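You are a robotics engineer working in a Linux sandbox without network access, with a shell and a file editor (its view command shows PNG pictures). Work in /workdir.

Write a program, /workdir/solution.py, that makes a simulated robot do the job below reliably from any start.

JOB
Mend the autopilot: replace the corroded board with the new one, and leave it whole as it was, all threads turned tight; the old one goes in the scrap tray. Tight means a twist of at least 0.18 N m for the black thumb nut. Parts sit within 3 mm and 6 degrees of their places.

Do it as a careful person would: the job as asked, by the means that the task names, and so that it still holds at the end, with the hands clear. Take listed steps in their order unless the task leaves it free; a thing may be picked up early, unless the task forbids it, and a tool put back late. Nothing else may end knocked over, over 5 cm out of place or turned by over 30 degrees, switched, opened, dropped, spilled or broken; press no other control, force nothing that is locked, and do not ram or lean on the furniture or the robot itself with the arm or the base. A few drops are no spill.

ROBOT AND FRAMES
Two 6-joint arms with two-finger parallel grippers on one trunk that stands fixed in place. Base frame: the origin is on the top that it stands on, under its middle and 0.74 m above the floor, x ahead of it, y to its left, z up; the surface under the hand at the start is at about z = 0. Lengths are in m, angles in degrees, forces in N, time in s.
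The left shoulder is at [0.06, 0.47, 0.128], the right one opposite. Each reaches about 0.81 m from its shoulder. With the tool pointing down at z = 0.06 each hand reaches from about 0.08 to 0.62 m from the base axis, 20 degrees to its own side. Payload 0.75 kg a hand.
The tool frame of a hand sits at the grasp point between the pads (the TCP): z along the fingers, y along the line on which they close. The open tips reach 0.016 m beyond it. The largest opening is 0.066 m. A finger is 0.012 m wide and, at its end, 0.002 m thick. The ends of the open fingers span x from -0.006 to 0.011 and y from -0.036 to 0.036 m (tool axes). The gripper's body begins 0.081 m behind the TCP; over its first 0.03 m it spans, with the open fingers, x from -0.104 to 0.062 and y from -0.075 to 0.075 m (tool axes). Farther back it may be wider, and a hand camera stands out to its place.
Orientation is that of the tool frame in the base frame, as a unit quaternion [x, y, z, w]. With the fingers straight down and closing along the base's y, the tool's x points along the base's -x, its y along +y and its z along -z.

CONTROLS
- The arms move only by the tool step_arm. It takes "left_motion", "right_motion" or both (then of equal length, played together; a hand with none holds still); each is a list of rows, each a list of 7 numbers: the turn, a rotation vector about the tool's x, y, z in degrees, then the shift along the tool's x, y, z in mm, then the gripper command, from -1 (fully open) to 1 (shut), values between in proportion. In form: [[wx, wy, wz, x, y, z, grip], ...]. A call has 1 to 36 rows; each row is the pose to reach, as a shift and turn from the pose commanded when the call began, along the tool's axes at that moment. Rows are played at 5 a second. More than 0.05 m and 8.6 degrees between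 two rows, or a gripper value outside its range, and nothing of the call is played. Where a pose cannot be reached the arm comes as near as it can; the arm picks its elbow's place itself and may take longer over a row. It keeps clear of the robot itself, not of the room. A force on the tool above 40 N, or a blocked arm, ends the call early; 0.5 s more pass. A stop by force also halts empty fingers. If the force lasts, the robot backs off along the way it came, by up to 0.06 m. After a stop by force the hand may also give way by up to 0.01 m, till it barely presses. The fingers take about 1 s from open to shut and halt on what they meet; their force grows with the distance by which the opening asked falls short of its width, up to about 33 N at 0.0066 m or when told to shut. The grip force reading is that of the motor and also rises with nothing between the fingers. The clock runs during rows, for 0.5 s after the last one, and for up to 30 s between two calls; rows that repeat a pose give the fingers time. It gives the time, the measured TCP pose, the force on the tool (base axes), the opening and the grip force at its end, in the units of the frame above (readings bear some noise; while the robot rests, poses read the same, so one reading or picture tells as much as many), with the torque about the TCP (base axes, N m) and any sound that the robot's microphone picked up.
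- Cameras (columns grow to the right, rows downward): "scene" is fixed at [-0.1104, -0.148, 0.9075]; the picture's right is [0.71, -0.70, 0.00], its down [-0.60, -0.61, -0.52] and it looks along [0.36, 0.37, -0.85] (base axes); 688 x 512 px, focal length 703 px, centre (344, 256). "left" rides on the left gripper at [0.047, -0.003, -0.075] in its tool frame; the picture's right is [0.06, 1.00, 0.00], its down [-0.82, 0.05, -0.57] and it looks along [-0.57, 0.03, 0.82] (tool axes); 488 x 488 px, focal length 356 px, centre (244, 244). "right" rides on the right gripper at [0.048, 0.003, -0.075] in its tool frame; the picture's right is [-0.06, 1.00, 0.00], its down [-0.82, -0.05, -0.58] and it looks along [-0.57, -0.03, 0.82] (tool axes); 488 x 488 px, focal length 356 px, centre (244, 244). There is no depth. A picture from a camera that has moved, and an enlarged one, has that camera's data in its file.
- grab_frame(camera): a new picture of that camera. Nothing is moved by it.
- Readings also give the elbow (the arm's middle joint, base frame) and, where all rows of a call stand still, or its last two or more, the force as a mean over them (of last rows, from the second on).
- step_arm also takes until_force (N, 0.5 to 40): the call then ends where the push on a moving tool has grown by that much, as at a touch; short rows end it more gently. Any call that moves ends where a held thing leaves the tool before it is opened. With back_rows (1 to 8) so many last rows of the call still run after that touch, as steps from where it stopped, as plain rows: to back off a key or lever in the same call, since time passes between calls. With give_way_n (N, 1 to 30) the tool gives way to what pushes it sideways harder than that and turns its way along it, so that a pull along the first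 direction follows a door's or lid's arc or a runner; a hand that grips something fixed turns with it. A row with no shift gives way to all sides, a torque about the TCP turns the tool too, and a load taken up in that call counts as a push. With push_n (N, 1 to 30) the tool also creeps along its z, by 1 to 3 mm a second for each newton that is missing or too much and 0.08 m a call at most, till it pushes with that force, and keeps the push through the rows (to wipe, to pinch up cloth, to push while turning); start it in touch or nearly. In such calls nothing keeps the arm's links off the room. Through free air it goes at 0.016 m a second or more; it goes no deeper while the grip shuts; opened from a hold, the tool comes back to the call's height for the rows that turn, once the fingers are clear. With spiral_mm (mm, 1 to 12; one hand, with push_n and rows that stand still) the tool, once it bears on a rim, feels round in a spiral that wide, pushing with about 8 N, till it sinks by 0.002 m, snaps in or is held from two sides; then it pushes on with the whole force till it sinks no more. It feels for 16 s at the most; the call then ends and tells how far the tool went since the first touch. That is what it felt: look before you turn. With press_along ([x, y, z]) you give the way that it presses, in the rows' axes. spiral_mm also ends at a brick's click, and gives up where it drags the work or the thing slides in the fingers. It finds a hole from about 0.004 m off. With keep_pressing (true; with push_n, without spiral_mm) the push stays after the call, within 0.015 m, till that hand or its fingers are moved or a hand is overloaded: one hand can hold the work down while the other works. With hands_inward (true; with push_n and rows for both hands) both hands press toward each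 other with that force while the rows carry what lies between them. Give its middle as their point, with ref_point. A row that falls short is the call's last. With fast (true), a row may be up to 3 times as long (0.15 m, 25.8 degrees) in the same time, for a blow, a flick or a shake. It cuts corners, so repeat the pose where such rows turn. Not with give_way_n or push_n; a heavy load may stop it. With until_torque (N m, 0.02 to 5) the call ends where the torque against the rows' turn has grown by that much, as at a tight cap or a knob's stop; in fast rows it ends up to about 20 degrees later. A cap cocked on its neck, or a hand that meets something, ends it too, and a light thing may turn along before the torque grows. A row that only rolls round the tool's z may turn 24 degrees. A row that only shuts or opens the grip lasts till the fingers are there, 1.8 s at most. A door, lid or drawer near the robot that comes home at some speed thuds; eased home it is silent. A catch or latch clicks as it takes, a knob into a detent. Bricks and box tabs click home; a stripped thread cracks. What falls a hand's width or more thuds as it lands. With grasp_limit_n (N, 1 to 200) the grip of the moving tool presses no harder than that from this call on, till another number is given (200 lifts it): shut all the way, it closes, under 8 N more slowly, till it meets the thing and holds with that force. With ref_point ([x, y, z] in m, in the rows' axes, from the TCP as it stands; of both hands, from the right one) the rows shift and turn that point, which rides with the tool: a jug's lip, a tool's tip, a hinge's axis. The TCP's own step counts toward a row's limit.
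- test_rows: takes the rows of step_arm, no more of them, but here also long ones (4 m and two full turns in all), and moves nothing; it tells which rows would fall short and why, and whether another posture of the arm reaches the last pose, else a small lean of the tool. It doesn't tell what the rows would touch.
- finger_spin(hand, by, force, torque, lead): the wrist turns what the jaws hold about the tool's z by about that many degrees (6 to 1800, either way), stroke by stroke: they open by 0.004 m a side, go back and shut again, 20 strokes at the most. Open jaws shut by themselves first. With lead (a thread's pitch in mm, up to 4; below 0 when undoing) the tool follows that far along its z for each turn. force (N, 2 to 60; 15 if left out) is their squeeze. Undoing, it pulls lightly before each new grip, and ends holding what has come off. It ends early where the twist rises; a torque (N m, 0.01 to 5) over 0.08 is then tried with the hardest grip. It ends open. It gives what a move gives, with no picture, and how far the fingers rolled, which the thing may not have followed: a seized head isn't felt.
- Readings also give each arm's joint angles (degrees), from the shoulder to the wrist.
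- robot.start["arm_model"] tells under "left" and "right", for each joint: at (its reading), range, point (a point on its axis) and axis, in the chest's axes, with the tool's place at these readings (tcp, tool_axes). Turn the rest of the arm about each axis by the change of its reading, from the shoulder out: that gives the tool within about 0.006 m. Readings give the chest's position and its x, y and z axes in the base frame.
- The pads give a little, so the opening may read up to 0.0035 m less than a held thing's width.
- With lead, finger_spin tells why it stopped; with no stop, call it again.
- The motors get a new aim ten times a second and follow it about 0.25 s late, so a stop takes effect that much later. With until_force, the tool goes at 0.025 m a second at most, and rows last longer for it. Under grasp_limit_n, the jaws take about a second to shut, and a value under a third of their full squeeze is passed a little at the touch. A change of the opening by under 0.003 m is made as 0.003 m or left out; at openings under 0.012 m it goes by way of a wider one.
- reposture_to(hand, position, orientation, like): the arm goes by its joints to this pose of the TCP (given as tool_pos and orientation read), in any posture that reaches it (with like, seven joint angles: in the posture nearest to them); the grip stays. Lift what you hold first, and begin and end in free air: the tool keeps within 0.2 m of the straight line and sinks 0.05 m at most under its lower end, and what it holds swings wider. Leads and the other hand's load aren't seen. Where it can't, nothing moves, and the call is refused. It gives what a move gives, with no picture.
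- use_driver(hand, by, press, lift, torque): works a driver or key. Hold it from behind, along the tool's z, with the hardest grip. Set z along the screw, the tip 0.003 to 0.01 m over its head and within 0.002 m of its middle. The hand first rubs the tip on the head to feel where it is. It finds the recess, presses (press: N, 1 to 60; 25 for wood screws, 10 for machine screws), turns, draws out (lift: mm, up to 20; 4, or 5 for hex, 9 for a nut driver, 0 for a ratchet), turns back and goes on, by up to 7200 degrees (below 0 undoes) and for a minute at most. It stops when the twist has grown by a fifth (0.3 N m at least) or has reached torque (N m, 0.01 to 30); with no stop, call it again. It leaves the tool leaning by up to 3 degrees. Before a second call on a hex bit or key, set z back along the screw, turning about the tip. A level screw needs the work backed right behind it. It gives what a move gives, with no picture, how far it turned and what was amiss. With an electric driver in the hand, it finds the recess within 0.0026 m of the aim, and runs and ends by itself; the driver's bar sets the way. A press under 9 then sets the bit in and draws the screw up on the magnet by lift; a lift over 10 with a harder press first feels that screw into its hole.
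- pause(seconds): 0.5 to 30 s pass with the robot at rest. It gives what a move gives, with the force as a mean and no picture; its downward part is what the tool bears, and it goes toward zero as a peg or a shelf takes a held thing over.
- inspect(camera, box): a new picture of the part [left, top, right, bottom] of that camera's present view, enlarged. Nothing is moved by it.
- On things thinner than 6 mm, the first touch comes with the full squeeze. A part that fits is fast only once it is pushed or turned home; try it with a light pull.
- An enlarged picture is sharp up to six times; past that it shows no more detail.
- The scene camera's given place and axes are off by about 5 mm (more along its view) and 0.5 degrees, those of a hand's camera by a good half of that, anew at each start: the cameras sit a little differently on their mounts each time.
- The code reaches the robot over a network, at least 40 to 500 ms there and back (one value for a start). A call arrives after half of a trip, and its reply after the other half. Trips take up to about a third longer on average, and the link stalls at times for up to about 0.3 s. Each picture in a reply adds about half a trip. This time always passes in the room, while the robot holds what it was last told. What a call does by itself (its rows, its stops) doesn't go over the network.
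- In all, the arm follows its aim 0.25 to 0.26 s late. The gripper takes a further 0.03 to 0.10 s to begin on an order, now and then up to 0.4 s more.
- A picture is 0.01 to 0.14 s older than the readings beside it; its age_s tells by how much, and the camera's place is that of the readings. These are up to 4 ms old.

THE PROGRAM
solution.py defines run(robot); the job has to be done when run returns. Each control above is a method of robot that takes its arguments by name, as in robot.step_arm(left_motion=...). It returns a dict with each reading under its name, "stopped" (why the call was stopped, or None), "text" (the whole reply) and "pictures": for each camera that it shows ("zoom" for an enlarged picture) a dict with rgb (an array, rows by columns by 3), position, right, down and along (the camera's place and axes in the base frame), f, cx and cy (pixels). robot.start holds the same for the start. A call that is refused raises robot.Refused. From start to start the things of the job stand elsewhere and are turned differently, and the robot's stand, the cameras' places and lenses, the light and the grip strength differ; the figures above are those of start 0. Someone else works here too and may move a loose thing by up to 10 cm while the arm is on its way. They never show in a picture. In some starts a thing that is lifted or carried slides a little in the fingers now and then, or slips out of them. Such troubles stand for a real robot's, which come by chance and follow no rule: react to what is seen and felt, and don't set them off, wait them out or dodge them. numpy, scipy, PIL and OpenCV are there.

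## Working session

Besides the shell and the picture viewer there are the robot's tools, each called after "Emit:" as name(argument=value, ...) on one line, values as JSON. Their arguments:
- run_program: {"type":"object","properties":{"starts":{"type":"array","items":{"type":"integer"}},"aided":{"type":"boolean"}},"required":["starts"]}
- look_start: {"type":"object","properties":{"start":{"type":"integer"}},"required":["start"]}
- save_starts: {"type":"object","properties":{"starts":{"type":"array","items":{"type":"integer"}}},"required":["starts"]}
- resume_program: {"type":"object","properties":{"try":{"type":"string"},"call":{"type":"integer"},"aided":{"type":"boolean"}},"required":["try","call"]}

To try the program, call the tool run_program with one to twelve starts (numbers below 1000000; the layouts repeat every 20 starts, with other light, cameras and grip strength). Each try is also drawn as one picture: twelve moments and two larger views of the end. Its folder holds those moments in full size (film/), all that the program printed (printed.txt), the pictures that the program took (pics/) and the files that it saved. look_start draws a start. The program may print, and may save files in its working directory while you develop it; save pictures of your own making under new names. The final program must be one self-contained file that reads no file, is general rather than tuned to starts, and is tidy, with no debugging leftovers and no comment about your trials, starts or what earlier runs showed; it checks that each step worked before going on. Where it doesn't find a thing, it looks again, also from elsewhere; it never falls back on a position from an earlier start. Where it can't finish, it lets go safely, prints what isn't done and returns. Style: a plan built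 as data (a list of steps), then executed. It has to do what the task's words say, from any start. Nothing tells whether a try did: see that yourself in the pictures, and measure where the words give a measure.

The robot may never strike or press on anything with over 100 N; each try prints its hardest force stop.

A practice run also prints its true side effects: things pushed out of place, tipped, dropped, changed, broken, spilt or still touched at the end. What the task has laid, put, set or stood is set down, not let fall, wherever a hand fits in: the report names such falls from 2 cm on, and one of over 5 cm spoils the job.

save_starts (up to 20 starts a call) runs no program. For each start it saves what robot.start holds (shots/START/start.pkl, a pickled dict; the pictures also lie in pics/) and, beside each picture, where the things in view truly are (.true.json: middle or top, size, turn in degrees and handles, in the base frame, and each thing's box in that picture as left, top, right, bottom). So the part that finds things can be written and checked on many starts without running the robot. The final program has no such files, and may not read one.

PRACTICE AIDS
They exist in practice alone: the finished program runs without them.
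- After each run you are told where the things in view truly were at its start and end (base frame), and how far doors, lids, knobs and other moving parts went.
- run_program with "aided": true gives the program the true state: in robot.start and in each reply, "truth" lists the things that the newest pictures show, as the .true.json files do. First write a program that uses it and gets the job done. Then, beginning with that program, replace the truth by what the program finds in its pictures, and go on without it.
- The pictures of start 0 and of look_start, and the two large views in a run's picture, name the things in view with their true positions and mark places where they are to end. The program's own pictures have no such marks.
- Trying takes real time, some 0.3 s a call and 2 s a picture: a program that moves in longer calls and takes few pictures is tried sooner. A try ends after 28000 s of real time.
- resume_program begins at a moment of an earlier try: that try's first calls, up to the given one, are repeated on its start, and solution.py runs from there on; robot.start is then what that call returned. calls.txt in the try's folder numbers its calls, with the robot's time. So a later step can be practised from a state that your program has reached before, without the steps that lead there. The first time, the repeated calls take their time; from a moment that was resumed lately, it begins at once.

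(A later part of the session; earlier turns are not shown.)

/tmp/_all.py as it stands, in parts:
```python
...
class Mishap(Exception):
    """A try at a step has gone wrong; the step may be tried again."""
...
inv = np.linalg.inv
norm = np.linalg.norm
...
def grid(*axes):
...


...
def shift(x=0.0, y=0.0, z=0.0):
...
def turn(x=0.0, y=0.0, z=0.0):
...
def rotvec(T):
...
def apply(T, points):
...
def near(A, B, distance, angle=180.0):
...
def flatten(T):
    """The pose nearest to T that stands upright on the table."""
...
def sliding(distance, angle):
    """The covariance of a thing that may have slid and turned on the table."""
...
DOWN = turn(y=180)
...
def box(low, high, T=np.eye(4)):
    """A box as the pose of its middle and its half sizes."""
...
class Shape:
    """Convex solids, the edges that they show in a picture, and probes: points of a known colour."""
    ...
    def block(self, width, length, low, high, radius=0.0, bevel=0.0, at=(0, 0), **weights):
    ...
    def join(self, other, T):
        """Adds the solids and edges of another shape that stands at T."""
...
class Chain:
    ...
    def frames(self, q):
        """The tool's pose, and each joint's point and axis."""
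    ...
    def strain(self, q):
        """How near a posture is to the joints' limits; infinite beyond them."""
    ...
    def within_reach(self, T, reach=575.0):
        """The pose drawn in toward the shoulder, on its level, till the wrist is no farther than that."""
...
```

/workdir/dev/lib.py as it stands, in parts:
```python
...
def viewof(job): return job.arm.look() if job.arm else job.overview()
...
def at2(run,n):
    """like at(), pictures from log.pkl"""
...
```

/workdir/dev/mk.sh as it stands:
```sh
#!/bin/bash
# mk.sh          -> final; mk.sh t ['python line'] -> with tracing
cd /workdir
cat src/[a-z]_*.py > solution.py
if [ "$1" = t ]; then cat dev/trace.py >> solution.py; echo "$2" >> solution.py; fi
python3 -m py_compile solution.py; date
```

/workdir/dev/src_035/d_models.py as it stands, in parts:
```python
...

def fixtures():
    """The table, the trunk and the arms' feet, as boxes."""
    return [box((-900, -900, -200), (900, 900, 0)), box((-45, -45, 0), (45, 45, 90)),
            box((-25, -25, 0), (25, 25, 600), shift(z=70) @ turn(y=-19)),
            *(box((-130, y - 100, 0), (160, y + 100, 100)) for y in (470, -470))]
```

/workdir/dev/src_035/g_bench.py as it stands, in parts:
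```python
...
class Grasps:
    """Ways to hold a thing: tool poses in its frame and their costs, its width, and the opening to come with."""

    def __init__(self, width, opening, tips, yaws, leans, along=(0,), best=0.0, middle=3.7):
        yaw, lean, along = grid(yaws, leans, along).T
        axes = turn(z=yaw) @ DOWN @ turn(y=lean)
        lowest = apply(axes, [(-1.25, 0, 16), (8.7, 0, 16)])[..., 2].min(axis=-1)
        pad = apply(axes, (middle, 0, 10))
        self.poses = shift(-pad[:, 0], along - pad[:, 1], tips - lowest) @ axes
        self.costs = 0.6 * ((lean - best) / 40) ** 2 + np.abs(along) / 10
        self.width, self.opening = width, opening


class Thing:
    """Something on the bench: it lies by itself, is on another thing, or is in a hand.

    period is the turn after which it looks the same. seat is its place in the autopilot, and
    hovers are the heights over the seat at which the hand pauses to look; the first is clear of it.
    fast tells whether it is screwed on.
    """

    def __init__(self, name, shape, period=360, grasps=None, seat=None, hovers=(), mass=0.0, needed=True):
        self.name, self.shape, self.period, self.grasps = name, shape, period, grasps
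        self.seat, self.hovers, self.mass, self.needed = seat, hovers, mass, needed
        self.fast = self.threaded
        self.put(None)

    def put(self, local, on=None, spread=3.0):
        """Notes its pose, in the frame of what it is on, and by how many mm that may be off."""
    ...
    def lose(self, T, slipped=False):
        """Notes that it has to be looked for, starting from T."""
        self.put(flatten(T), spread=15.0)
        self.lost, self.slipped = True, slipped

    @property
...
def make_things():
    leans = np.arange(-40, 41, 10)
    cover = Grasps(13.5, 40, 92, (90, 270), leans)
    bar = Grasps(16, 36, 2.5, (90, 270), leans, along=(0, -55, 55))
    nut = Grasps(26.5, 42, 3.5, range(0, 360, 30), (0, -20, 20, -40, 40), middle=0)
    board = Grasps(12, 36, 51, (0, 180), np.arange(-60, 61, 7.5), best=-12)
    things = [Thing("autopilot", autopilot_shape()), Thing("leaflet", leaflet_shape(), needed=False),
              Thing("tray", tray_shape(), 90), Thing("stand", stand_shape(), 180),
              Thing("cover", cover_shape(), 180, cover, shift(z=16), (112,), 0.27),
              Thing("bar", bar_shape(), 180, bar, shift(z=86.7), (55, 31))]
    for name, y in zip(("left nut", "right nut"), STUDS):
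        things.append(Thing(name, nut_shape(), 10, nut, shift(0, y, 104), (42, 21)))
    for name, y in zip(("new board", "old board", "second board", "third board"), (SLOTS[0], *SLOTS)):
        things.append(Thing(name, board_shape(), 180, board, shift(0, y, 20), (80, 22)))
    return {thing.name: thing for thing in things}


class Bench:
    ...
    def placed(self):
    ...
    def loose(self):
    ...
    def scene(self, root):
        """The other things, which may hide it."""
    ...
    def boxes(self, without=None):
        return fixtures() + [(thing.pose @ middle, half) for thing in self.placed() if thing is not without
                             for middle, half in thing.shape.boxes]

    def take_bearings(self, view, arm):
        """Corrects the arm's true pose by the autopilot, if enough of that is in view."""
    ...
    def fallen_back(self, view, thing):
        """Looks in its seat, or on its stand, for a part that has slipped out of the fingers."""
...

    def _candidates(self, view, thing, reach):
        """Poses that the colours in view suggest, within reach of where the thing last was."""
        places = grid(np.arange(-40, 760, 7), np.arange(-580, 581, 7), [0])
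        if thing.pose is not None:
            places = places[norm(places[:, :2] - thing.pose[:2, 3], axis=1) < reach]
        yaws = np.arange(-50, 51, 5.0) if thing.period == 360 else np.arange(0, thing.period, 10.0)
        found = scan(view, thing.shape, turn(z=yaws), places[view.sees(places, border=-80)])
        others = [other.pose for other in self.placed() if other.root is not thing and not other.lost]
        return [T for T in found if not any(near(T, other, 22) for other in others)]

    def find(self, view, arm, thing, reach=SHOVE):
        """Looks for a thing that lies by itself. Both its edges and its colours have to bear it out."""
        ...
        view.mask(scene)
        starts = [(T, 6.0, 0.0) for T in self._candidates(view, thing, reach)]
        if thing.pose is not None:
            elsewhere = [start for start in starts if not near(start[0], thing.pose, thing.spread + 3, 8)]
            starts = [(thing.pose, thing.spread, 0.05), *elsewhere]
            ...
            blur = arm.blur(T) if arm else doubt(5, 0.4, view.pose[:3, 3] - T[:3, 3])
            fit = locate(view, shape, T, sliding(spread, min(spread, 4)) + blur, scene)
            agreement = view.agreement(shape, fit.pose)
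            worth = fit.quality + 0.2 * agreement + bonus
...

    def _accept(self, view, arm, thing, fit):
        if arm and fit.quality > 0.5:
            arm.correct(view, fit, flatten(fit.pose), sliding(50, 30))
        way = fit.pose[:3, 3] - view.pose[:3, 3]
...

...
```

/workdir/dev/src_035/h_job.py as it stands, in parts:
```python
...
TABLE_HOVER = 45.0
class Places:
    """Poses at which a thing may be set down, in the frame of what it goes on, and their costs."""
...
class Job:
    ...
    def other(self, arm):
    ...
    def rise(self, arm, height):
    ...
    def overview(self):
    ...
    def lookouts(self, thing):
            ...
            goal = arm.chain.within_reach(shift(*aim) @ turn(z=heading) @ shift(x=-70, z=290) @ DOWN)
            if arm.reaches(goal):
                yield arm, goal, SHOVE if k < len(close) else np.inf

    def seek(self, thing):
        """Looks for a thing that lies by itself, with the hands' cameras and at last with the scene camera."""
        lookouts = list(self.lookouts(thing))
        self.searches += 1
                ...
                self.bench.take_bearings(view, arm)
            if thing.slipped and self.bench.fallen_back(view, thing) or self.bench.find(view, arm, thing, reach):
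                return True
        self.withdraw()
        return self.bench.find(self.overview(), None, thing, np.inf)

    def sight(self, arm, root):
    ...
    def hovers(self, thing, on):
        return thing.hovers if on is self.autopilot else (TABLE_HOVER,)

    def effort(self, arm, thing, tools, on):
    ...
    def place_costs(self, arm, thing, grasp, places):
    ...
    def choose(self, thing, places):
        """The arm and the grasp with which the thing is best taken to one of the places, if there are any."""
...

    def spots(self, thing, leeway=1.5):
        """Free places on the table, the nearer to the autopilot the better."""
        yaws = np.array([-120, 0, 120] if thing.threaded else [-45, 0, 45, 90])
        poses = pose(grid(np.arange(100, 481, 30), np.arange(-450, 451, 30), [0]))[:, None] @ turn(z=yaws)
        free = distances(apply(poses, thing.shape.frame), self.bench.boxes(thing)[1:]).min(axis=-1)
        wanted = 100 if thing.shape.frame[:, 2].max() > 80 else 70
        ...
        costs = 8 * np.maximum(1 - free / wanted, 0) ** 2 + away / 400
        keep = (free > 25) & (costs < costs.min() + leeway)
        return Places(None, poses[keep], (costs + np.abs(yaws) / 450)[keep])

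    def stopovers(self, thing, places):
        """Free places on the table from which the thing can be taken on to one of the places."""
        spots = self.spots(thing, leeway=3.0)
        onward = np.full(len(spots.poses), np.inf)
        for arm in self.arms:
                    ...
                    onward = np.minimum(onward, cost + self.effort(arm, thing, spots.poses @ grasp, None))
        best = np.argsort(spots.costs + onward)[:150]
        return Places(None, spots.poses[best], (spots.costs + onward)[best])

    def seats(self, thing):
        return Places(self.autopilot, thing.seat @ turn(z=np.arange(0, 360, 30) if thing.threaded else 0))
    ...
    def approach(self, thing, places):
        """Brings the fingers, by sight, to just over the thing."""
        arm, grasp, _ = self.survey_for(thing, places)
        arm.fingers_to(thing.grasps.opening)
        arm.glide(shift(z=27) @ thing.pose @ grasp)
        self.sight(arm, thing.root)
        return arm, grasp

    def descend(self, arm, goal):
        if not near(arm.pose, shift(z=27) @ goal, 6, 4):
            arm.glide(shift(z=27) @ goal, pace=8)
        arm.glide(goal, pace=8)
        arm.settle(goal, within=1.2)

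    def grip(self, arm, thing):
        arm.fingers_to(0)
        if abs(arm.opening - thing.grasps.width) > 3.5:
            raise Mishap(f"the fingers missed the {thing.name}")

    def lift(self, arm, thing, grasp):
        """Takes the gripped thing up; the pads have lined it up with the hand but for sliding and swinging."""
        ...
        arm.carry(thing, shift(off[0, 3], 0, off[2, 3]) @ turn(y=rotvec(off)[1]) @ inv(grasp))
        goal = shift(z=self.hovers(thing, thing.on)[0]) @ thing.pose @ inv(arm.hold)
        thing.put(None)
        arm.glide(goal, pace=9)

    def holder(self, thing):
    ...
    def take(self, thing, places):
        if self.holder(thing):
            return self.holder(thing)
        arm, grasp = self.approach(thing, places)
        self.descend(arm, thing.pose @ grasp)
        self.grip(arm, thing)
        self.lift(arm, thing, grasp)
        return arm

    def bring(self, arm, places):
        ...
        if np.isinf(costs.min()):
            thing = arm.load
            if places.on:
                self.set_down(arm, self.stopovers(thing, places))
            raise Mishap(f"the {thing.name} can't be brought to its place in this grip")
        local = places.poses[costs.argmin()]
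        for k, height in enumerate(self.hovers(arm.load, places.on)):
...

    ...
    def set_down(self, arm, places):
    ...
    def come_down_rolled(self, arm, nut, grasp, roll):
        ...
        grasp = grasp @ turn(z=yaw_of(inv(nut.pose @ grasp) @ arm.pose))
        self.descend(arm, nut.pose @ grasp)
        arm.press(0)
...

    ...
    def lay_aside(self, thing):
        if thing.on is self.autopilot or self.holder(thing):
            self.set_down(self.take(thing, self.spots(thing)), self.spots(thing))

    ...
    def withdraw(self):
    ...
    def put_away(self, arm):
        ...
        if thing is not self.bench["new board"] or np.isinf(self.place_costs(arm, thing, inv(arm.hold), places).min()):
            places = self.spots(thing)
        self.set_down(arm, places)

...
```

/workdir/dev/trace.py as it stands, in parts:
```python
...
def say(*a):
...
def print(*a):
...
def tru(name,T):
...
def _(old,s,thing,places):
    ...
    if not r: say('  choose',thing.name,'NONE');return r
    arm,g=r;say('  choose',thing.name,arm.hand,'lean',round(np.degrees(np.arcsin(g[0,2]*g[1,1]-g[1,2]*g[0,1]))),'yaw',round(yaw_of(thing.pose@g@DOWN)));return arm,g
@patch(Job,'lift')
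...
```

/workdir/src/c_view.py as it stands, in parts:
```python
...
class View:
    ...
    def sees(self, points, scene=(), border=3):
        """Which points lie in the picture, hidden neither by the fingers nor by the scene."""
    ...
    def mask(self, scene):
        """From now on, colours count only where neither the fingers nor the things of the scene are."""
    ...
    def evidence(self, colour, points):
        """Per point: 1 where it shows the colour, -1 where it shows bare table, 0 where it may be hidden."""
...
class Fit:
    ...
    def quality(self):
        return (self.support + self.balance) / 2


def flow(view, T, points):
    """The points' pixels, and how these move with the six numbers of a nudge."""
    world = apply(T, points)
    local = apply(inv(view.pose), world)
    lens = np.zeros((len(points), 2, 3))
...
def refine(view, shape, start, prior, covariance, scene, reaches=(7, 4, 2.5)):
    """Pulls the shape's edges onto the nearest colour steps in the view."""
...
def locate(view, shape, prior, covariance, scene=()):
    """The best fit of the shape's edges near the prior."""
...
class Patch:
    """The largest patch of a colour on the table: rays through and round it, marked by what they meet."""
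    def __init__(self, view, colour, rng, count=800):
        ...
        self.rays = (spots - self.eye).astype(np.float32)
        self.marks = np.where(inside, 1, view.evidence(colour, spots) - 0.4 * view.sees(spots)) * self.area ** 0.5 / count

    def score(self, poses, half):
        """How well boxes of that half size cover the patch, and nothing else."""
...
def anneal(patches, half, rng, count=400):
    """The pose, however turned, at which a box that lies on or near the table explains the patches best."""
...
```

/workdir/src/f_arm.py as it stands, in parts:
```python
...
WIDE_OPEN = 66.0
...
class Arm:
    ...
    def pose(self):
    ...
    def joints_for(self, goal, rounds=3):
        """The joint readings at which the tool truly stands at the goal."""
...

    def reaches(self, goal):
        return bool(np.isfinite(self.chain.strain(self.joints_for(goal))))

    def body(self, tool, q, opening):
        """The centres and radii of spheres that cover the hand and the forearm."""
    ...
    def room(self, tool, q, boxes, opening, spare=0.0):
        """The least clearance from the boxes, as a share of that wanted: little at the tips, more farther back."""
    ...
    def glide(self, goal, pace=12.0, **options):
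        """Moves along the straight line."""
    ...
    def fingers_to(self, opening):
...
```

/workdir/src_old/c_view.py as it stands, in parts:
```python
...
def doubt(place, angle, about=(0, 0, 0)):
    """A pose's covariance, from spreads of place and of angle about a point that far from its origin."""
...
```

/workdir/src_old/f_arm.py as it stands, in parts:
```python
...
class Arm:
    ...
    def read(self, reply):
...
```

```bash
cd /workdir && python3 - <<'E'
def sub(p,*pairs):
    s=open(p).read()
    for a,b in pairs:
        assert s.count(a)==1,(p,a,s.count(a))
        s=s.replace(a,b)
    open(p,'w').write(s)
sub('src/c_view.py',
('''        self.marks = np.where(inside, 1, view.evidence(colour, spots) - 0.4 * view.sees(spots)) * self.area ** 0.5 / count
''','''        self.marks = np.where(inside, 1, view.evidence(colour, spots) - 0.4 * view.sees(spots))
        self.marks *= np.sqrt(self.area) / count
'''),
('''        return (self.support + self.balance) / 2
''','''        return (self.support + self.balance) / 2

    @property
    def surplus(self):
        """How many more of its edges were seen than missed."""
        return self.count * (2 - 1 / max(self.support, 0.1))
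'''))
sub('src/d_models.py',
('''def fixtures():
    """The table, the trunk and the arms' feet, as boxes."""
    return [box((-900, -900, -200), (900, 900, 0)), box((-45, -45, 0), (45, 45, 90)),
            box((-25, -25, 0), (25, 25, 600), shift(z=70) @ turn(y=-19)),
            *(box((-130, y - 100, 0), (160, y + 100, 100)) for y in (470, -470))]
''','''TRUNK = Shape().block(90, 90, 0, 90).join(Shape().block(50, 50, 0, 600), shift(z=70) @ turn(y=-19))
TABLE_AND_ROBOT = [box((-900, -900, -200), (900, 900, 0)), *TRUNK.boxes,
                   *(box((-130, y - 100, 0), (160, y + 100, 100)) for y in (470, -470))]
'''))
sub('src/g_bench.py',
('''its width, and the opening to come with."""''','''its widths, and the opening to come with."""'''),
('''        self.width, self.opening = width, opening
''','''        self.widths, self.opening = [width], opening

    def add(self, other, frames):
        """Adds other grasps, once in each of the frames."""
        self.poses = np.concatenate([self.poses, *(T @ other.poses for T in frames)])
        self.costs = np.concatenate([self.costs, *[other.costs] * len(frames)])
        self.widths += other.widths
'''),
('''    fast tells whether it is screwed on.
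''','''    fast tells whether it is screwed on. rests are the ways in which it may stand on the table between two grasps.
'''),
('''        self.fast = self.threaded
''','''        self.fast = self.threaded
        self.rests = self.stances = turn(z=[-120, 0, 120] if self.threaded else [-45, 0, 45, 90])
'''),
('''        self.put(flatten(T), spread=15.0)
        self.lost, self.slipped = True, slipped
''','''        slipped = slipped or self.tumbled
        self.put(flatten(T), spread=15.0)
        self.lost, self.slipped = True, slipped

    def backed_off(self, tool, distance):
        """The tool drawn back from it: upward, or along the fingers if it has tumbled."""
        return tool @ shift(z=-distance) if self.tumbled else shift(z=distance) @ tool

    @property
    def tumbled(self):
        return self.on is None and self.local is not None and not near(self.local, flatten(self.local), 1, 1)
'''),
('''    bar = Grasps(16,''','''    walls = shift([0, 0, 45.5, -45.5], [92.5, -92.5, 0, 0]) @ turn(z=[0, 0, 90, 90]) @ DOWN
    cover.add(Grasps(3, 40, -18, (0, 180), (-45, -22, 0, 22, 45)), walls)
    bar = Grasps(16,'''),
('''    return {thing.name: thing for thing in things}
''','''    things = {thing.name: thing for thing in things}
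    on_end = turn(z=np.arange(0, 360, 45))[:, None] @ shift(z=94) @ turn(x=[90, -90]) @ shift(z=-44)
    things["cover"].rests = np.concatenate([things["cover"].stances, *on_end])
    return things
'''),
("return fixtures() + [(thing.pose @ middle, half) for thing in self.placed() if thing is not without\n                             for middle",
 "return TABLE_AND_ROBOT + [(thing.pose @ middle, half) for thing in self.placed() if thing is not without\n                                  for middle"),
('''    def _candidates(self, view, thing, reach):
        """Poses that the colours in view suggest, within reach of where the thing last was."""
''','''    def find_fallen(self, view, cover, patches, rng):
        """Adds a view to those of the fallen cover. It counts as found once they show which way up and round it is."""
        view.mask([(TRUNK, np.eye(4)), *((thing.shape, thing.pose) for thing in self.loose() if thing is not cover)])
        patch = Patch(view, "blue", rng)
        if patch.area < 2500:
            return False
        patches.append(patch)
        views = [patch.view for patch in sorted(patches, key=lambda patch: -patch.area)[:4]]
        (middle, half), scene = cover.shape.boxes[0], [(TRUNK, np.eye(4)), *self.scene(cover)]
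        T = anneal(patches, half, rng) @ inv(middle)
        cover.lose(T @ middle, slipped=True)
        for reaches in ((12, 7, 4, 2.5), (7, 4, 2.5)):
            starts = (T @ middle @ turn(z=[[0], [180]]) @ turn(y=[0, 90, 180, 270]) @ inv(middle)).reshape(-1, 4, 4)
            fits = [[refine(view, cover.shape, start, start, doubt(6, 6, start[:3, :3] @ middle[:3, 3]), scene, reaches)
                     for view in views] for start in starts]
            surplus = np.array([sum(fit.surplus for fit in row) for row in fits])
            fit = max(fits[surplus.argmax()], key=lambda fit: fit.surplus)
            T = fit.pose
        second, best = np.sort(surplus)[-2:]
        if len(views) < 2 or fit.quality < 0.65 or best < max(second + 40, 150):
            return False
        cover.put(flatten(T) if near(T, flatten(T), 8, 5) else T, spread=4.0)
        return True

    def _candidates(self, view, thing, reach):
        """Upright poses that the colours in view suggest, within reach of where the thing last was."""
'''),
('''        starts = [(T, 6.0, 0.0) for T in self._candidates(view, thing, reach)]
''','''        starts = [] if thing.tumbled else [(T, 6.0, 0.0) for T in self._candidates(view, thing, reach)]
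'''),
('''            fit = locate(view, shape, T, sliding(spread, min(spread, 4)) + blur, scene)
''','''            own = doubt(spread, 3.0) if thing.tumbled else sliding(spread, min(spread, 4))
            fit = locate(view, shape, T, own + blur, scene)
'''),
('''        if arm and fit.quality > 0.5:
''','''        if thing.tumbled:
            return thing.put(fit.pose)
        if arm and fit.quality > 0.5:
'''))
sub('src/h_job.py',
('''            if arm.reaches(goal):
                yield''','''            q = arm.joints_for(goal)
            if np.isfinite(arm.chain.strain(q)) and arm.room(goal, q, self.bench.boxes(), WIDE_OPEN) > 0.5:
                yield'''),
('''    def seek(self, thing):
        """Looks for a thing that lies by itself, with the hands' cameras and at last with the scene camera."""
''','''    def views(self, thing):
        """Pictures in which to look for a thing: from the hands' cameras and at last from the scene camera."""
'''),
('''            if thing.slipped and self.bench.fallen_back(view, thing) or self.bench.find(view, arm, thing, reach):
                return True
        self.withdraw()
        return self.bench.find(self.overview(), None, thing, np.inf)
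''','''            yield view, arm, reach
        self.withdraw()
        yield self.overview(), None, np.inf

    def seek(self, thing):
        if thing.slipped and thing is self.bench["cover"]:
            return self.seek_fallen(thing)
        return any(thing.slipped and self.bench.fallen_back(view, thing) or self.bench.find(view, arm, thing, reach)
                   for view, arm, reach in self.views(thing))

    def seek_fallen(self, cover):
        """The cover may have landed any way up. Closes in on it wherever some of it shows."""
        patches, rng = [], np.random.default_rng(0)
        for _ in range(4):
            aim = cover.pose
            for view, _, _ in self.views(cover):
                if self.bench.fallen_back(view, cover) or self.bench.find_fallen(view, cover, patches, rng):
                    return True
                if not near(aim, cover.pose, 60):
                    break
        return False
'''),
('''        return thing.hovers if on is self.autopilot else (TABLE_HOVER,)
''','''        return thing.hovers if on is self.autopilot else (TABLE_HOVER,)
'''),
('''    def spots(self, thing, leeway=1.5):
        """Free places on the table, the nearer to the autopilot the better."""
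        yaws = np.array([-120, 0, 120] if thing.threaded else [-45, 0, 45, 90])
        poses = pose(grid(np.arange(100, 481, 30), np.arange(-450, 451, 30), [0]))[:, None] @ turn(z=yaws)
''','''    def spots(self, thing, any_rest=False):
        """Free places on the table, the nearer to the autopilot the better."""
        rests = thing.rests if any_rest else thing.stances
        poses = pose(grid(np.arange(100, 481, 30), np.arange(-450, 451, 30), [0]))[:, None] @ rests
'''),
('''        keep = (free > 25) & (costs < costs.min() + leeway)
        return Places(None, poses[keep], (costs + np.abs(yaws) / 450)[keep])
''','''        keep = (free > 25) & (costs < costs.min() + (3.0 if any_rest else 1.5))
        return Places(None, poses[keep], (costs + norm(rotvec(rests), axis=-1) / 450)[keep])
'''),
('''        spots = self.spots(thing, leeway=3.0)
''','''        spots = self.spots(thing, any_rest=True)
'''),
('''        best = np.argsort(spots.costs + onward)[:150]
        return Places(None, spots.poses[best], (spots.costs + onward)[best])
''','''        best = np.argsort(spots.costs + onward)
        best = np.r_[best[:150], best[150:np.isfinite(onward).sum():7]]
        return Places(None, spots.poses[best], (spots.costs + onward)[best])
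'''),
('''        arm.glide(shift(z=27) @ thing.pose @ grasp)
''','''        arm.glide(thing.backed_off(thing.pose @ grasp, 27))
'''),
('''    def descend(self, arm, goal):
        if not near(arm.pose, shift(z=27) @ goal, 6, 4):
            arm.glide(shift(z=27) @ goal, pace=8)
''','''    def descend(self, arm, thing, grasp):
        goal = thing.pose @ grasp
        if not near(arm.pose, thing.backed_off(goal, 27), 6, 4):
            arm.glide(thing.backed_off(goal, 27), pace=8)
'''),
('''        if abs(arm.opening - thing.grasps.width) > 3.5:''','''        if all(abs(arm.opening - width) > 3.5 for width in thing.grasps.widths):'''),
('''        goal = shift(z=self.hovers(thing, thing.on)[0]) @ thing.pose @ inv(arm.hold)
''','''        hovers = thing.hovers if thing.tumbled else self.hovers(thing, thing.on)
        goal = shift(z=hovers[0]) @ thing.pose @ inv(arm.hold)
'''),
('''        if self.holder(thing):
            return self.holder(thing)
        arm, grasp = self.approach(thing, places)
        self.descend(arm, thing.pose @ grasp)
        self.grip(arm, thing)
        self.lift(arm, thing, grasp)
        return arm
''','''        """Takes the thing in a grasp that suits one of the places; if need be, it is set down in between."""
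        for _ in range(3):
            arm = self.holder(thing)
            if not arm:
                arm, grasp = self.approach(thing, places)
                self.descend(arm, thing, grasp)
                self.grip(arm, thing)
                self.lift(arm, thing, grasp)
            if np.isfinite(self.place_costs(arm, thing, inv(arm.hold), places).min()):
                return arm
            self.set_down(arm, self.stopovers(thing, places))
        raise Mishap(f"no grasp of the {thing.name} suits its place")
'''),
('''            thing = arm.load
            if places.on:
                self.set_down(arm, self.stopovers(thing, places))
            raise Mishap(f"the {thing.name} can't be brought to its place in this grip")
''','''            raise Mishap(f"the {arm.load.name} can't be brought to its place in this grasp")
'''),
('''        arm.fingers_to(thing.grasps.opening)
        self.rise(arm, 60)
''','''        arm.fingers_to(thing.grasps.opening)
        arm.glide(arm.chain.within_reach(thing.backed_off(arm.pose, 60), 590))
'''),
('''        self.descend(arm, nut.pose @ grasp)''','''        self.descend(arm, nut, grasp)'''),
('''        if thing.on is self.autopilot or self.holder(thing):''','''        if thing.on is self.autopilot or thing.tumbled or self.holder(thing):'''),
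('''            places = self.spots(thing)
        self.set_down(arm, places)''','''            places = self.spots(thing, any_rest=True)
        self.set_down(arm, places)'''))
sub('src/f_arm.py',('''    def reaches(self, goal):
        return bool(np.isfinite(self.chain.strain(self.joints_for(goal))))

''',''))
E
grep -n "reaches(\|fixtures\|\.width\b" src/*.py dev/trace.py; cat > /tmp/a.py <<'E'
exec(open('/workdir/dev/lib.py').read())
for run,ns in eval(sys.argv[1]):
    patches=[];rng=np.random.default_rng(0)
    for n in ns:
        job=at2(f'032_start{run}',n);v=viewof(job);b=job.bench;t=b['cover']
        if job.arm: b.take_bearings(v,job.arm)
        t0=time.time();ok=b.find_fallen(v,t,patches,rng)
        tr=[x for x in job.truth if 'cover' in x['name'] and 'centre' in x]
        print(run,n,ok,len(patches),f'{time.time()-t0:.1f}s',t.pose[:3,3],f'tilt {np.degrees(np.arccos(t.pose[2,2])):.0f}',*([tr[0]['tilt'],'err',np.round(apply(t.pose,(0,0,54))-np.array(tr[0]['centre'])*1000-job.off)] if tr and ok else []))
        if ok:
            t0=time.time();sp=job.spots(t);c=job.choose(t,sp);t1=time.time()
            if not c: so=job.stopovers(t,sp);t2=time.time();c=job.choose(t,so);print('   stopovers',len(so.poses),(so.poses[:,2,2]<0.5).sum(),f'{t2-t1:.1f}s {time.time()-t2:.1f}s')
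            print('   choose',f'{t1-t0:.1f}s',c and (c[0].hand,c[1][:3,3],(t.pose@c[1])[:3,2]))
            break
E
OMP_NUM_THREADS=1 python3 /tmp/a.py "[(201,[118,120,122,125,128,131,134]),(202,[194,196]),(203,[131]),(204,[122,124,126,128,131,134,137,140,143,146,149,151]),(205,[121,123,125]),(206,[120,122,124]),(208,[119,121]),(209,[118,120,122,124,127]),(210,[120,122,124,127,130])]"
```

```text
201 118 False 1 0.3s [ 19.24 132.2    0.  ] tilt 0
201 120 False 1 0.0s [270.06 153.44   0.  ] tilt 0
201 122 False 1 0.0s [270.06 153.44   0.  ] tilt 0
201 125 False 2 0.6s [ 13.21 113.92   0.  ] tilt 0
201 128 False 3 0.9s [ 18.98 126.39   0.  ] tilt nan
201 131 False 3 0.0s [270.06 153.44   0.  ] tilt 0
201 134 False 3 0.0s [270.06 153.44   0.  ] tilt 0
202 194 False 1 0.3s [106.02 -89.21   0.  ] tilt 0
202 196 False 2 0.6s [107.27 -85.39   0.  ] tilt 0
203 131 False 1 0.5s [318.31   7.48   0.  ] tilt 0
204 122 False 0 0.0s [267.52 -63.58   0.  ] tilt 0
204 124 False 0 0.0s [267.52 -63.58   0.  ] tilt 0
204 126 False 0 0.0s [267.52 -63.58   0.  ] tilt 0
204 128 False 1 0.4s [  10.13 -193.65    0.  ] tilt 0
204 131 True 2 0.6s [ -19.9  -214.38   47.83] tilt 90 90 err [-1. -0.  1.]
   stopovers 267 183 4.9s 0.1s
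   choose 0.3s ('right', array([-4.45, 92.5 ,  0.53]), array([ 0.37,  0.6 , -0.71]))
205 121 False 1 0.4s [360.29  78.63   0.  ] tilt 0
205 123 True 2 0.8s [363.08 103.98  49.78] tilt 32 32 err [-0.  1. -0.]
   choose 0.7s ('right', array([  0. ,   3.7, 108. ]), array([-0.05,  0.53, -0.85]))
206 120 False 1 0.5s [344.5   47.22   0.  ] tilt 0
206 122 True 2 0.8s [322.79  33.95  61.24] tilt 39 39 err [-0.  0. -1.]
   choose 0.4s ('left', array([ -0.  ,  -1.91, 109.27]), array([-0.54, -0.44, -0.72]))
208 119 False 1 0.4s [426.6 -88.4   0. ] tilt 0
208 121 True 2 0.7s [379.27 -95.3   46.68] tilt 90 90 err [ 1. -0. -0.]
   stopovers 369 219 7.1s 0.1s
   choose 0.2s ('right', array([ -4.45, -92.5 ,   0.53]), array([ 0.71,  0.04, -0.71]))
209 118 False 0 0.0s [356.57 -85.36   0.  ] tilt 0
209 120 False 0 0.0s [356.57 -85.36   0.  ] tilt 0
209 122 False 0 0.0s [356.57 -85.36   0.  ] tilt 0
209 124 False 0 0.0s [356.57 -85.36   0.  ] tilt 0
209 127 False 1 0.3s [  10.69 -294.16    0.  ] tilt 0
210 120 False 1 0.3s [160.15 180.     0.  ] tilt 0
210 122 False 2 0.5s [101.67 187.4    0.  ] tilt 0
210 124 False 3 0.7s [102.97 186.27   0.  ] tilt 0
210 127 True 4 1.1s [117.16 187.39  98.81] tilt 152 152 err [0. 2. 0.]
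   stopovers 293 225 5.1s 0.6s
   choose 0.3s ('left', array([-7.18, 92.5 ,  2.7 ]), array([-0.09, -0.05, -0.99]))/tmp/a.py:9: RuntimeWarning: invalid value encountered in arccos
  print(run,n,ok,len(patches),f'{time.time()-t0:.1f}s',t.pose[:3,3],f'tilt {np.degrees(np.arccos(t.pose[2,2])):.0f}',*([tr[0]['tilt'],'err',np.round(apply(t.pose,(0,0,54))-np.array(tr[0]['centre'])*1000-job.off)] if tr and ok else []))
```

```bash
cd /workdir && cat >> dev/trace.py <<'E'
@patch(Bench,'find_fallen')
def _(old,s,view,cover,patches,rng):
    ok=old(s,view,cover,patches,rng);T=cover.pose
    say('  fallen',ok,[int(p.area) for p in patches],T[:3,3],'up',T[:3,2],tru('cover',T) if ok else '');return ok
@patch(Job,'set_down')
def _(old,s,arm,places):
    say('  set down',arm.load.name,arm.hand,len(places.poses));return old(s,arm,places)
@patch(Job,'bring')
def _(old,s,arm,places):
    T=old(s,arm,places)
    if places.on is None: say('  brought to',T[:3,3],'up',T[:3,2],'tool z',arm.pose[:3,2],'q',arm.q)
    return T
E
sed -i "s/round(yaw_of(thing.pose@g@DOWN)));return/round(yaw_of(thing.pose@g@DOWN)),*([g[:3,3],(thing.pose@g)[:3,2]] if thing.tumbled else []));return/" dev/trace.py
bash dev/mk.sh t 'DROP={"cover":1};ROWS=(4,9);UNTIL=5'
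```

```text
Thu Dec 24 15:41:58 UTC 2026
```

Emit:
run_program(starts=[200,201,202,203,204,205,206,207,208,209,210,211], aided=true)

```text
start 200: the program ran to its end; ended at 332 s after 136 calls; force stops 0; side effects: none; picture: runs/036_start200/film.png
truly, at the start (base frame, m): autopilot cover middle [0.36, 0.05, 0.07], turned -90.0 degrees; new board middle [0.283, -0.166, 0.038], turned -73.0 degrees; black thumb nut middle [0.36, 0.126, 0.112], turned -90.0 degrees; black thumb nut middle [0.36, -0.026, 0.112], turned -90.0 degrees; scrap tray top [0.276, 0.384, 0.004], turned -70.0 degrees; board stand middle [0.283, -0.166, 0.008], turned -73.0 degrees; scrap tray middle [0.276, 0.384, 0.018], turned -70.0 degrees; leaflet middle [0.602, 0.049, 0.133], turned -109.0 degrees
truly, at the end (base frame, m): retaining bar middle [0.36, 0.05, 0.093], turned -90.0 degrees; autopilot cover middle [0.101, 0.187, 0.054], turned 0.0 degrees; compass board middle [0.36, 0.092, 0.053], turned -90.0 degrees; processor board middle [0.36, 0.008, 0.053], turned -90.0 degrees; new board middle [0.283, -0.166, 0.038], turned -73.0 degrees; black thumb nut middle [0.189, 0.041, 0.008], turned 101.0 degrees; black thumb nut middle [0.191, -0.074, 0.008], turned 102.0 degrees; corroded board middle [0.36, 0.05, 0.053], turned -90.0 degrees; scrap tray top [0.276, 0.384, 0.004], turned -70.0 degrees; scrap tray middle [0.276, 0.384, 0.018], turned -70.0 degrees; board stand middle [0.283, -0.166, 0.008], turned -73.0 degrees
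[117]   the cover slipped out of the fingers

start 201: the program ran to its end; ended at 343 s after 136 calls; force stops 0; side effects: none; picture: runs/036_start201/film.png
truly, at the start (base frame, m): autopilot cover middle [0.31, 0.0, 0.07], turned -90.0 degrees; new board middle [0.241, -0.271, 0.038], turned -101.0 degrees; black thumb nut middle [0.31, 0.076, 0.112], turned -90.0 degrees; black thumb nut middle [0.31, -0.076, 0.112], turned -90.0 degrees; scrap tray top [0.133, 0.239, 0.004], turned -66.0 degrees; leaflet middle [0.52, -0.122, 0.133], turned -77.0 degrees; board stand middle [0.241, -0.271, 0.008], turned -101.0 degrees; scrap tray middle [0.133, 0.239, 0.018], turned -66.0 degrees
truly, at the end (base frame, m): retaining bar middle [0.31, 0.0, 0.093], turned -90.0 degrees; autopilot cover middle [0.376, 0.328, 0.054], turned -90.0 degrees; compass board middle [0.31, 0.042, 0.053], turned -90.0 degrees; processor board middle [0.31, -0.042, 0.053], turned -90.0 degrees; new board middle [0.241, -0.271, 0.038], turned -101.0 degrees; black thumb nut middle [0.136, -0.033, 0.008], turned -136.0 degrees; black thumb nut middle [0.166, -0.151, 0.008], turned 101.0 degrees; corroded board middle [0.31, 0.0, 0.053], turned -90.0 degrees; scrap tray top [0.133, 0.239, 0.004], turned -66.0 degrees; scrap tray middle [0.133, 0.239, 0.018], turned -66.0 degrees; board stand middle [0.241, -0.271, 0.008], turned -101.0 degrees; leaflet middle [0.52, -0.122, 0.133], turned -77.0 degrees
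[116]   the cover slipped out of the fingers

start 202: the program ran to its end; ended at 328 s after 122 calls; force stops 0; side effects: pilot cover is still touched; picture: runs/036_start202/film.png
truly, at the start (base frame, m): autopilot cover middle [0.36, 0.0, 0.07], turned -90.0 degrees; new board middle [0.339, -0.262, 0.038], turned -82.0 degrees; black thumb nut middle [0.36, 0.076, 0.112], turned -90.0 degrees; black thumb nut middle [0.36, -0.076, 0.112], turned -90.0 degrees; scrap tray top [0.38, 0.314, 0.004], turned -67.0 degrees; board stand middle [0.339, -0.262, 0.008], turned -82.0 degrees; scrap tray middle [0.38, 0.314, 0.018], turned -67.0 degrees; leaflet middle [0.666, 0.104, 0.133], turned -97.0 degrees
truly, at the end (base frame, m): retaining bar middle [0.36, 0.0, 0.093], turned -90.0 degrees; autopilot cover middle [0.046, 0.043, 0.051], turned -53.0 degrees; compass board middle [0.36, 0.042, 0.053], turned -90.0 degrees; processor board middle [0.36, -0.042, 0.053], turned -90.0 degrees; new board middle [0.339, -0.262, 0.038], turned -82.0 degrees; black thumb nut middle [0.173, 0.008, 0.008], turned 48.0 degrees; black thumb nut middle [0.214, -0.123, 0.008], turned -131.0 degrees; corroded board middle [0.36, 0.0, 0.053], turned -90.0 degrees; scrap tray top [0.38, 0.314, 0.004], turned -67.0 degrees; scrap tray middle [0.38, 0.314, 0.018], turned -67.0 degrees; board stand middle [0.339, -0.262, 0.008], turned -82.0 degrees
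[116]   the cover slipped out of the fingers
[121]   neither arm has the room and the reach to move the cover
[121]   neither arm has the room and the reach to move the cover
[121]   neither arm has the room and the reach to move the cover
[121]   neither arm has the room and the reach to move the cover
[121]   neither arm has the room and the reach to move the cover
[121]   neither arm has the room and the reach to move the cover
[121]   neither arm has the room and the reach to move the cover
[122] STOPPED 8 tries have failed

start 203: the program ran to its end; ended at 332 s after 140 calls; force stops 0; side effects: none; picture: runs/036_start203/film.png
truly, at the start (base frame, m): autopilot cover middle [0.31, 0.0, 0.07], turned -90.0 degrees; new board middle [0.175, -0.212, 0.038], turned -115.0 degrees; black thumb nut middle [0.31, 0.076, 0.112], turned -90.0 degrees; black thumb nut middle [0.31, -0.076, 0.112], turned -90.0 degrees; scrap tray top [0.153, 0.261, 0.004], turned -97.0 degrees; leaflet middle [0.572, -0.05, 0.133], turned -89.0 degrees; board stand middle [0.175, -0.212, 0.008], turned -115.0 degrees; scrap tray middle [0.153, 0.261, 0.018], turned -97.0 degrees
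truly, at the end (base frame, m): retaining bar middle [0.309, 0.0, 0.093], turned -90.0 degrees; autopilot cover middle [0.372, 0.35, 0.054], turned -90.0 degrees; compass board middle [0.31, 0.042, 0.053], turned -90.0 degrees; processor board middle [0.31, -0.042, 0.053], turned -90.0 degrees; new board middle [0.175, -0.212, 0.038], turned -115.0 degrees; black thumb nut middle [0.129, -0.061, 0.008], turned -126.0 degrees; black thumb nut middle [0.161, 0.056, 0.008], turned -141.0 degrees; corroded board middle [0.31, 0.0, 0.053], turned -90.0 degrees; scrap tray top [0.153, 0.261, 0.004], turned -97.0 degrees; scrap tray middle [0.153, 0.261, 0.018], turned -97.0 degrees; board stand middle [0.175, -0.212, 0.008], turned -115.0 degrees
[117]   the cover slipped out of the fingers

start 204: the program ran to its end; ended at 424 s after 166 calls; force stops 0; side effects: none; picture: runs/036_start204/film.png
truly, at the start (base frame, m): autopilot cover middle [0.36, 0.05, 0.07], turned -90.0 degrees; new board middle [0.288, -0.207, 0.038], turned -73.0 degrees; black thumb nut middle [0.36, 0.126, 0.112], turned -90.0 degrees; black thumb nut middle [0.36, -0.026, 0.112], turned -90.0 degrees; scrap tray top [0.247, 0.332, 0.004], turned -119.0 degrees; scrap tray middle [0.247, 0.332, 0.018], turned -119.0 degrees; board stand middle [0.288, -0.207, 0.008], turned -73.0 degrees; leaflet middle [0.587, 0.119, 0.133], turned -103.0 degrees
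truly, at the end (base frame, m): retaining bar middle [0.36, 0.05, 0.093], turned -90.0 degrees; autopilot cover middle [0.471, -0.297, 0.054], turned 45.0 degrees; compass board middle [0.36, 0.092, 0.053], turned -90.0 degrees; processor board middle [0.36, 0.008, 0.053], turned -90.0 degrees; new board middle [0.288, -0.207, 0.038], turned -73.0 degrees; black thumb nut middle [0.195, 0.06, 0.008], turned 100.0 degrees; black thumb nut middle [0.199, -0.056, 0.008], turned -138.0 degrees; corroded board middle [0.36, 0.05, 0.053], turned -90.0 degrees; scrap tray top [0.247, 0.332, 0.004], turned -119.0 degrees; board stand middle [0.288, -0.207, 0.008], turned -73.0 degrees; scrap tray middle [0.247, 0.332, 0.018], turned -119.0 degrees; leaflet middle [0.587, 0.119, 0.133], turned -103.0 degrees
[117]   the cover slipped out of the fingers

start 205: the program ran to its end; ended at 356 s after 144 calls; force stops 0; side effects: none; picture: runs/036_start205/film.png
truly, at the start (base frame, m): autopilot cover middle [0.36, 0.15, 0.07], turned -90.0 degrees; new board middle [0.271, -0.071, 0.038], turned -75.0 degrees; black thumb nut middle [0.36, 0.226, 0.112], turned -90.0 degrees; black thumb nut middle [0.36, 0.074, 0.112], turned -90.0 degrees; scrap tray top [0.253, 0.368, 0.004], turned -116.0 degrees; scrap tray middle [0.253, 0.368, 0.018], turned -116.0 degrees; leaflet middle [0.672, 0.186, 0.133], turned -82.0 degrees
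truly, at the end (base frame, m): retaining bar middle [0.36, 0.15, 0.093], turned -90.0 degrees; autopilot cover middle [0.457, -0.161, 0.054], turned -135.0 degrees; compass board middle [0.36, 0.192, 0.053], turned -90.0 degrees; processor board middle [0.36, 0.108, 0.053], turned -90.0 degrees; new board middle [0.272, -0.076, 0.038], turned -75.0 degrees; black thumb nut middle [0.185, 0.139, 0.008], turned 99.0 degrees; corroded board middle [0.36, 0.15, 0.053], turned -90.0 degrees; scrap tray top [0.253, 0.368, 0.004], turned -116.0 degrees; board stand middle [0.271, -0.071, 0.008], turned -75.0 degrees; scrap tray middle [0.253, 0.368, 0.018], turned -116.0 degrees; leaflet middle [0.672, 0.186, 0.133], turned -82.0 degrees
[120]   the cover slipped out of the fingers

start 206: the program ran to its end; ended at 414 s after 144 calls; force stops 0; side effects: none; picture: runs/036_start206/film.png
truly, at the start (base frame, m): autopilot cover middle [0.31, 0.0, 0.07], turned -90.0 degrees; new board middle [0.238, -0.186, 0.038], turned -120.0 degrees; black thumb nut middle [0.31, 0.076, 0.112], turned -90.0 degrees; black thumb nut middle [0.31, -0.076, 0.112], turned -90.0 degrees; scrap tray top [0.215, 0.227, 0.004], turned -79.0 degrees; board stand middle [0.238, -0.186, 0.008], turned -120.0 degrees; scrap tray middle [0.215, 0.227, 0.018], turned -79.0 degrees; leaflet middle [0.584, -0.098, 0.133], turned -95.0 degrees
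truly, at the end (base frame, m): retaining bar middle [0.309, 0.0, 0.093], turned -90.0 degrees; autopilot cover middle [0.462, 0.302, 0.094], turned 59.0 degrees; compass board middle [0.31, 0.042, 0.053], turned -90.0 degrees; processor board middle [0.31, -0.042, 0.053], turned -90.0 degrees; new board middle [0.238, -0.186, 0.038], turned -120.0 degrees; black thumb nut middle [0.131, -0.057, 0.008], turned -139.0 degrees; black thumb nut middle [0.163, 0.035, 0.008], turned -138.0 degrees; corroded board middle [0.31, 0.0, 0.053], turned -90.0 degrees; scrap tray top [0.215, 0.227, 0.004], turned -79.0 degrees; scrap tray middle [0.215, 0.227, 0.018], turned -79.0 degrees; board stand middle [0.238, -0.186, 0.008], turned -120.0 degrees
[118]   the cover slipped out of the fingers
[143]   the left arm finds no clear way
[143]   the left arm finds no clear way
[143]   the left arm finds no clear way
[143]   the left arm finds no clear way
[143]   the left arm finds no clear way
[143]   the left arm finds no clear way
[143]   the left arm finds no clear way
[144] STOPPED 8 tries have failed

start 207: the program ran to its end; ended at 397 s after 156 calls; force stops 0; side effects: none; picture: runs/036_start207/film.png
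truly, at the start (base frame, m): autopilot cover middle [0.21, -0.1, 0.07], turned -90.0 degrees; new board middle [0.05, -0.274, 0.038], turned -83.0 degrees; black thumb nut middle [0.21, -0.024, 0.112], turned -90.0 degrees; black thumb nut middle [0.21, -0.176, 0.112], turned -90.0 degrees; scrap tray top [0.187, 0.279, 0.004], turned -102.0 degrees; leaflet middle [0.472, -0.099, 0.133], turned -78.0 degrees; scrap tray middle [0.187, 0.279, 0.018], turned -102.0 degrees
truly, at the end (base frame, m): retaining bar middle [0.21, -0.1, 0.093], turned -90.0 degrees; autopilot cover middle [0.394, 0.442, 0.094], turned -86.0 degrees; compass board middle [0.21, -0.058, 0.053], turned -90.0 degrees; processor board middle [0.21, -0.142, 0.053], turned -90.0 degrees; new board middle [0.05, -0.274, 0.038], turned -83.0 degrees; black thumb nut middle [0.153, 0.104, 0.008], turned 100.0 degrees; black thumb nut middle [0.334, -0.287, 0.008], turned 104.0 degrees; corroded board middle [0.21, -0.1, 0.053], turned -90.0 degrees; scrap tray top [0.187, 0.279, 0.004], turned -102.0 degrees; scrap tray middle [0.187, 0.279, 0.018], turned -102.0 degrees; board stand middle [0.05, -0.274, 0.008], turned -83.0 degrees; leaflet middle [0.472, -0.099, 0.133], turned -78.0 degrees
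[119]   the cover slipped out of the fingers
[151]   the left arm finds no clear way
[153]   the left arm finds no clear way
[155]   the left arm finds no clear way
[155]   the left arm finds no clear way
[155]   the left arm finds no clear way
[155]   the left arm finds no clear way
[155]   the left arm finds no clear way
[156] STOPPED 8 tries have failed

start 208: the program ran to its end; ended at 342 s after 137 calls; force stops 0; side effects: none; picture: runs/036_start208/film.png
truly, at the start (base frame, m): autopilot cover middle [0.31, 0.0, 0.07], turned -90.0 degrees; new board middle [0.155, -0.147, 0.038], turned -71.0 degrees; black thumb nut middle [0.31, 0.076, 0.112], turned -90.0 degrees; black thumb nut middle [0.31, -0.076, 0.112], turned -90.0 degrees; scrap tray top [0.097, 0.251, 0.004], turned -95.0 degrees; board stand middle [0.155, -0.147, 0.008], turned -71.0 degrees; scrap tray middle [0.097, 0.251, 0.018], turned -95.0 degrees; leaflet middle [0.583, 0.085, 0.133], turned -96.0 degrees
truly, at the end (base frame, m): retaining bar middle [0.309, 0.0, 0.093], turned -90.0 degrees; autopilot cover middle [0.337, -0.317, 0.054], turned -91.0 degrees; compass board middle [0.31, 0.042, 0.053], turned -90.0 degrees; processor board middle [0.31, -0.042, 0.053], turned -90.0 degrees; new board middle [0.155, -0.147, 0.038], turned -71.0 degrees; black thumb nut middle [0.398, 0.19, 0.008], turned -140.0 degrees; black thumb nut middle [0.163, -0.014, 0.008], turned -142.0 degrees; corroded board middle [0.31, 0.0, 0.053], turned -90.0 degrees; scrap tray top [0.097, 0.251, 0.004], turned -95.0 degrees; board stand middle [0.155, -0.147, 0.008], turned -71.0 degrees; scrap tray middle [0.097, 0.251, 0.018], turned -95.0 degrees
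[116]   the cover slipped out of the fingers

start 209: the program ran to its end; ended at 410 s after 151 calls; force stops 0; side effects: pilot cover is still touched; picture: runs/036_start209/film.png
truly, at the start (base frame, m): autopilot cover middle [0.31, 0.0, 0.07], turned -90.0 degrees; new board middle [0.306, -0.288, 0.038], turned -122.0 degrees; black thumb nut middle [0.31, 0.076, 0.112], turned -90.0 degrees; black thumb nut middle [0.31, -0.076, 0.112], turned -90.0 degrees; scrap tray top [0.279, 0.352, 0.004], turned -111.0 degrees; board stand middle [0.306, -0.288, 0.008], turned -122.0 degrees; leaflet middle [0.569, 0.095, 0.133], turned -97.0 degrees; scrap tray middle [0.279, 0.352, 0.018], turned -111.0 degrees
truly, at the end (base frame, m): retaining bar middle [0.31, 0.0, 0.093], turned -90.0 degrees; autopilot cover middle [0.182, 0.4, 0.233], turned 180.0 degrees; compass board middle [0.31, 0.042, 0.053], turned -90.0 degrees; processor board middle [0.31, -0.042, 0.053], turned -90.0 degrees; new board middle [0.306, -0.288, 0.038], turned -122.0 degrees; black thumb nut middle [0.141, -0.052, 0.008], turned -144.0 degrees; black thumb nut middle [0.157, 0.03, 0.008], turned -143.0 degrees; corroded board middle [0.31, 0.0, 0.053], turned -90.0 degrees; scrap tray top [0.279, 0.352, 0.004], turned -111.0 degrees; scrap tray middle [0.279, 0.352, 0.018], turned -111.0 degrees; board stand middle [0.306, -0.288, 0.008], turned -122.0 degrees
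[115]   the cover slipped out of the fingers
[143]   the left arm finds no clear way
[144]   the left arm finds no clear way
[145]   the left arm finds no clear way
[146]   the left arm finds no clear way
[147]   the left arm finds no clear way
[148]   the left arm finds no clear way
[149]   the left arm finds no clear way
[150]   the left arm finds no clear way
[151] STOPPED 8 tries have failed

start 210: the program ran to its end; ended at 374 s after 152 calls; force stops 0; side effects: none; picture: runs/036_start210/film.png
truly, at the start (base frame, m): autopilot cover middle [0.36, 0.0, 0.07], turned -90.0 degrees; new board middle [0.32, -0.209, 0.038], turned -122.0 degrees; black thumb nut middle [0.36, 0.076, 0.112], turned -90.0 degrees; black thumb nut middle [0.36, -0.076, 0.112], turned -90.0 degrees; scrap tray top [0.337, 0.383, 0.004], turned -103.0 degrees; board stand middle [0.32, -0.209, 0.008], turned -122.0 degrees; leaflet middle [0.538, -0.009, 0.133], turned -95.0 degrees; scrap tray middle [0.337, 0.383, 0.018], turned -103.0 degrees
truly, at the end (base frame, m): retaining bar middle [0.36, -0.001, 0.093], turned -90.0 degrees; autopilot cover middle [0.152, 0.18, 0.054], turned -135.0 degrees; compass board middle [0.36, 0.042, 0.053], turned -90.0 degrees; processor board middle [0.36, -0.042, 0.053], turned -90.0 degrees; new board middle [0.32, -0.209, 0.038], turned -122.0 degrees; black thumb nut middle [0.182, 0.0, 0.008], turned 98.0 degrees; black thumb nut middle [0.212, -0.118, 0.008], turned -142.0 degrees; corroded board middle [0.36, 0.0, 0.053], turned -90.0 degrees; scrap tray middle [0.337, 0.383, 0.018], turned -103.0 degrees; board stand middle [0.32, -0.209, 0.008], turned -122.0 degrees; leaflet middle [0.538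, -0.009, 0.133], turned -95.0 degrees
[113]   the cover slipped out of the fingers
[130]   the cover slipped out of the fingers

start 211: the program ran to its end; ended at 315 s after 121 calls; force stops 0; side effects: none; picture: runs/036_start211/film.png
truly, at the start (base frame, m): autopilot cover middle [0.26, -0.05, 0.07], turned -90.0 degrees; new board middle [0.167, -0.295, 0.038], turned -53.0 degrees; black thumb nut middle [0.26, 0.026, 0.112], turned -90.0 degrees; black thumb nut middle [0.26, -0.126, 0.112], turned -90.0 degrees; scrap tray top [0.259, 0.256, 0.004], turned -110.0 degrees; leaflet middle [0.53, 0.078, 0.133], turned -109.0 degrees; board stand middle [0.167, -0.295, 0.008], turned -53.0 degrees; scrap tray middle [0.259, 0.256, 0.018], turned -110.0 degrees
truly, at the end (base frame, m): retaining bar middle [0.259, -0.05, 0.093], turned -90.0 degrees; autopilot cover middle [0.237, -0.232, 0.049], turned -29.0 degrees; compass board middle [0.26, -0.008, 0.053], turned -90.0 degrees; processor board middle [0.26, -0.092, 0.053], turned -90.0 degrees; new board middle [0.169, -0.3, 0.038], turned -53.0 degrees; black thumb nut middle [0.157, 0.137, 0.008], turned -140.0 degrees; black thumb nut middle [0.098, -0.161, 0.008], turned -136.0 degrees; corroded board middle [0.26, -0.05, 0.053], turned -90.0 degrees; scrap tray top [0.259, 0.256, 0.004], turned -110.0 degrees; scrap tray middle [0.259, 0.256, 0.018], turned -110.0 degrees; board stand middle [0.165, -0.297, 0.008], turned -53.0 degrees
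[115]   the cover slipped out of the fingers
[120]   the right arm finds no clear way
[120]   the right arm finds no clear way
[120]   the right arm finds no clear way
[120]   the right arm finds no clear way
[120]   the right arm finds no clear way
[120]   the right arm finds no clear way
[120]   the right arm finds no clear way
[121] STOPPED 8 tries have failed
```

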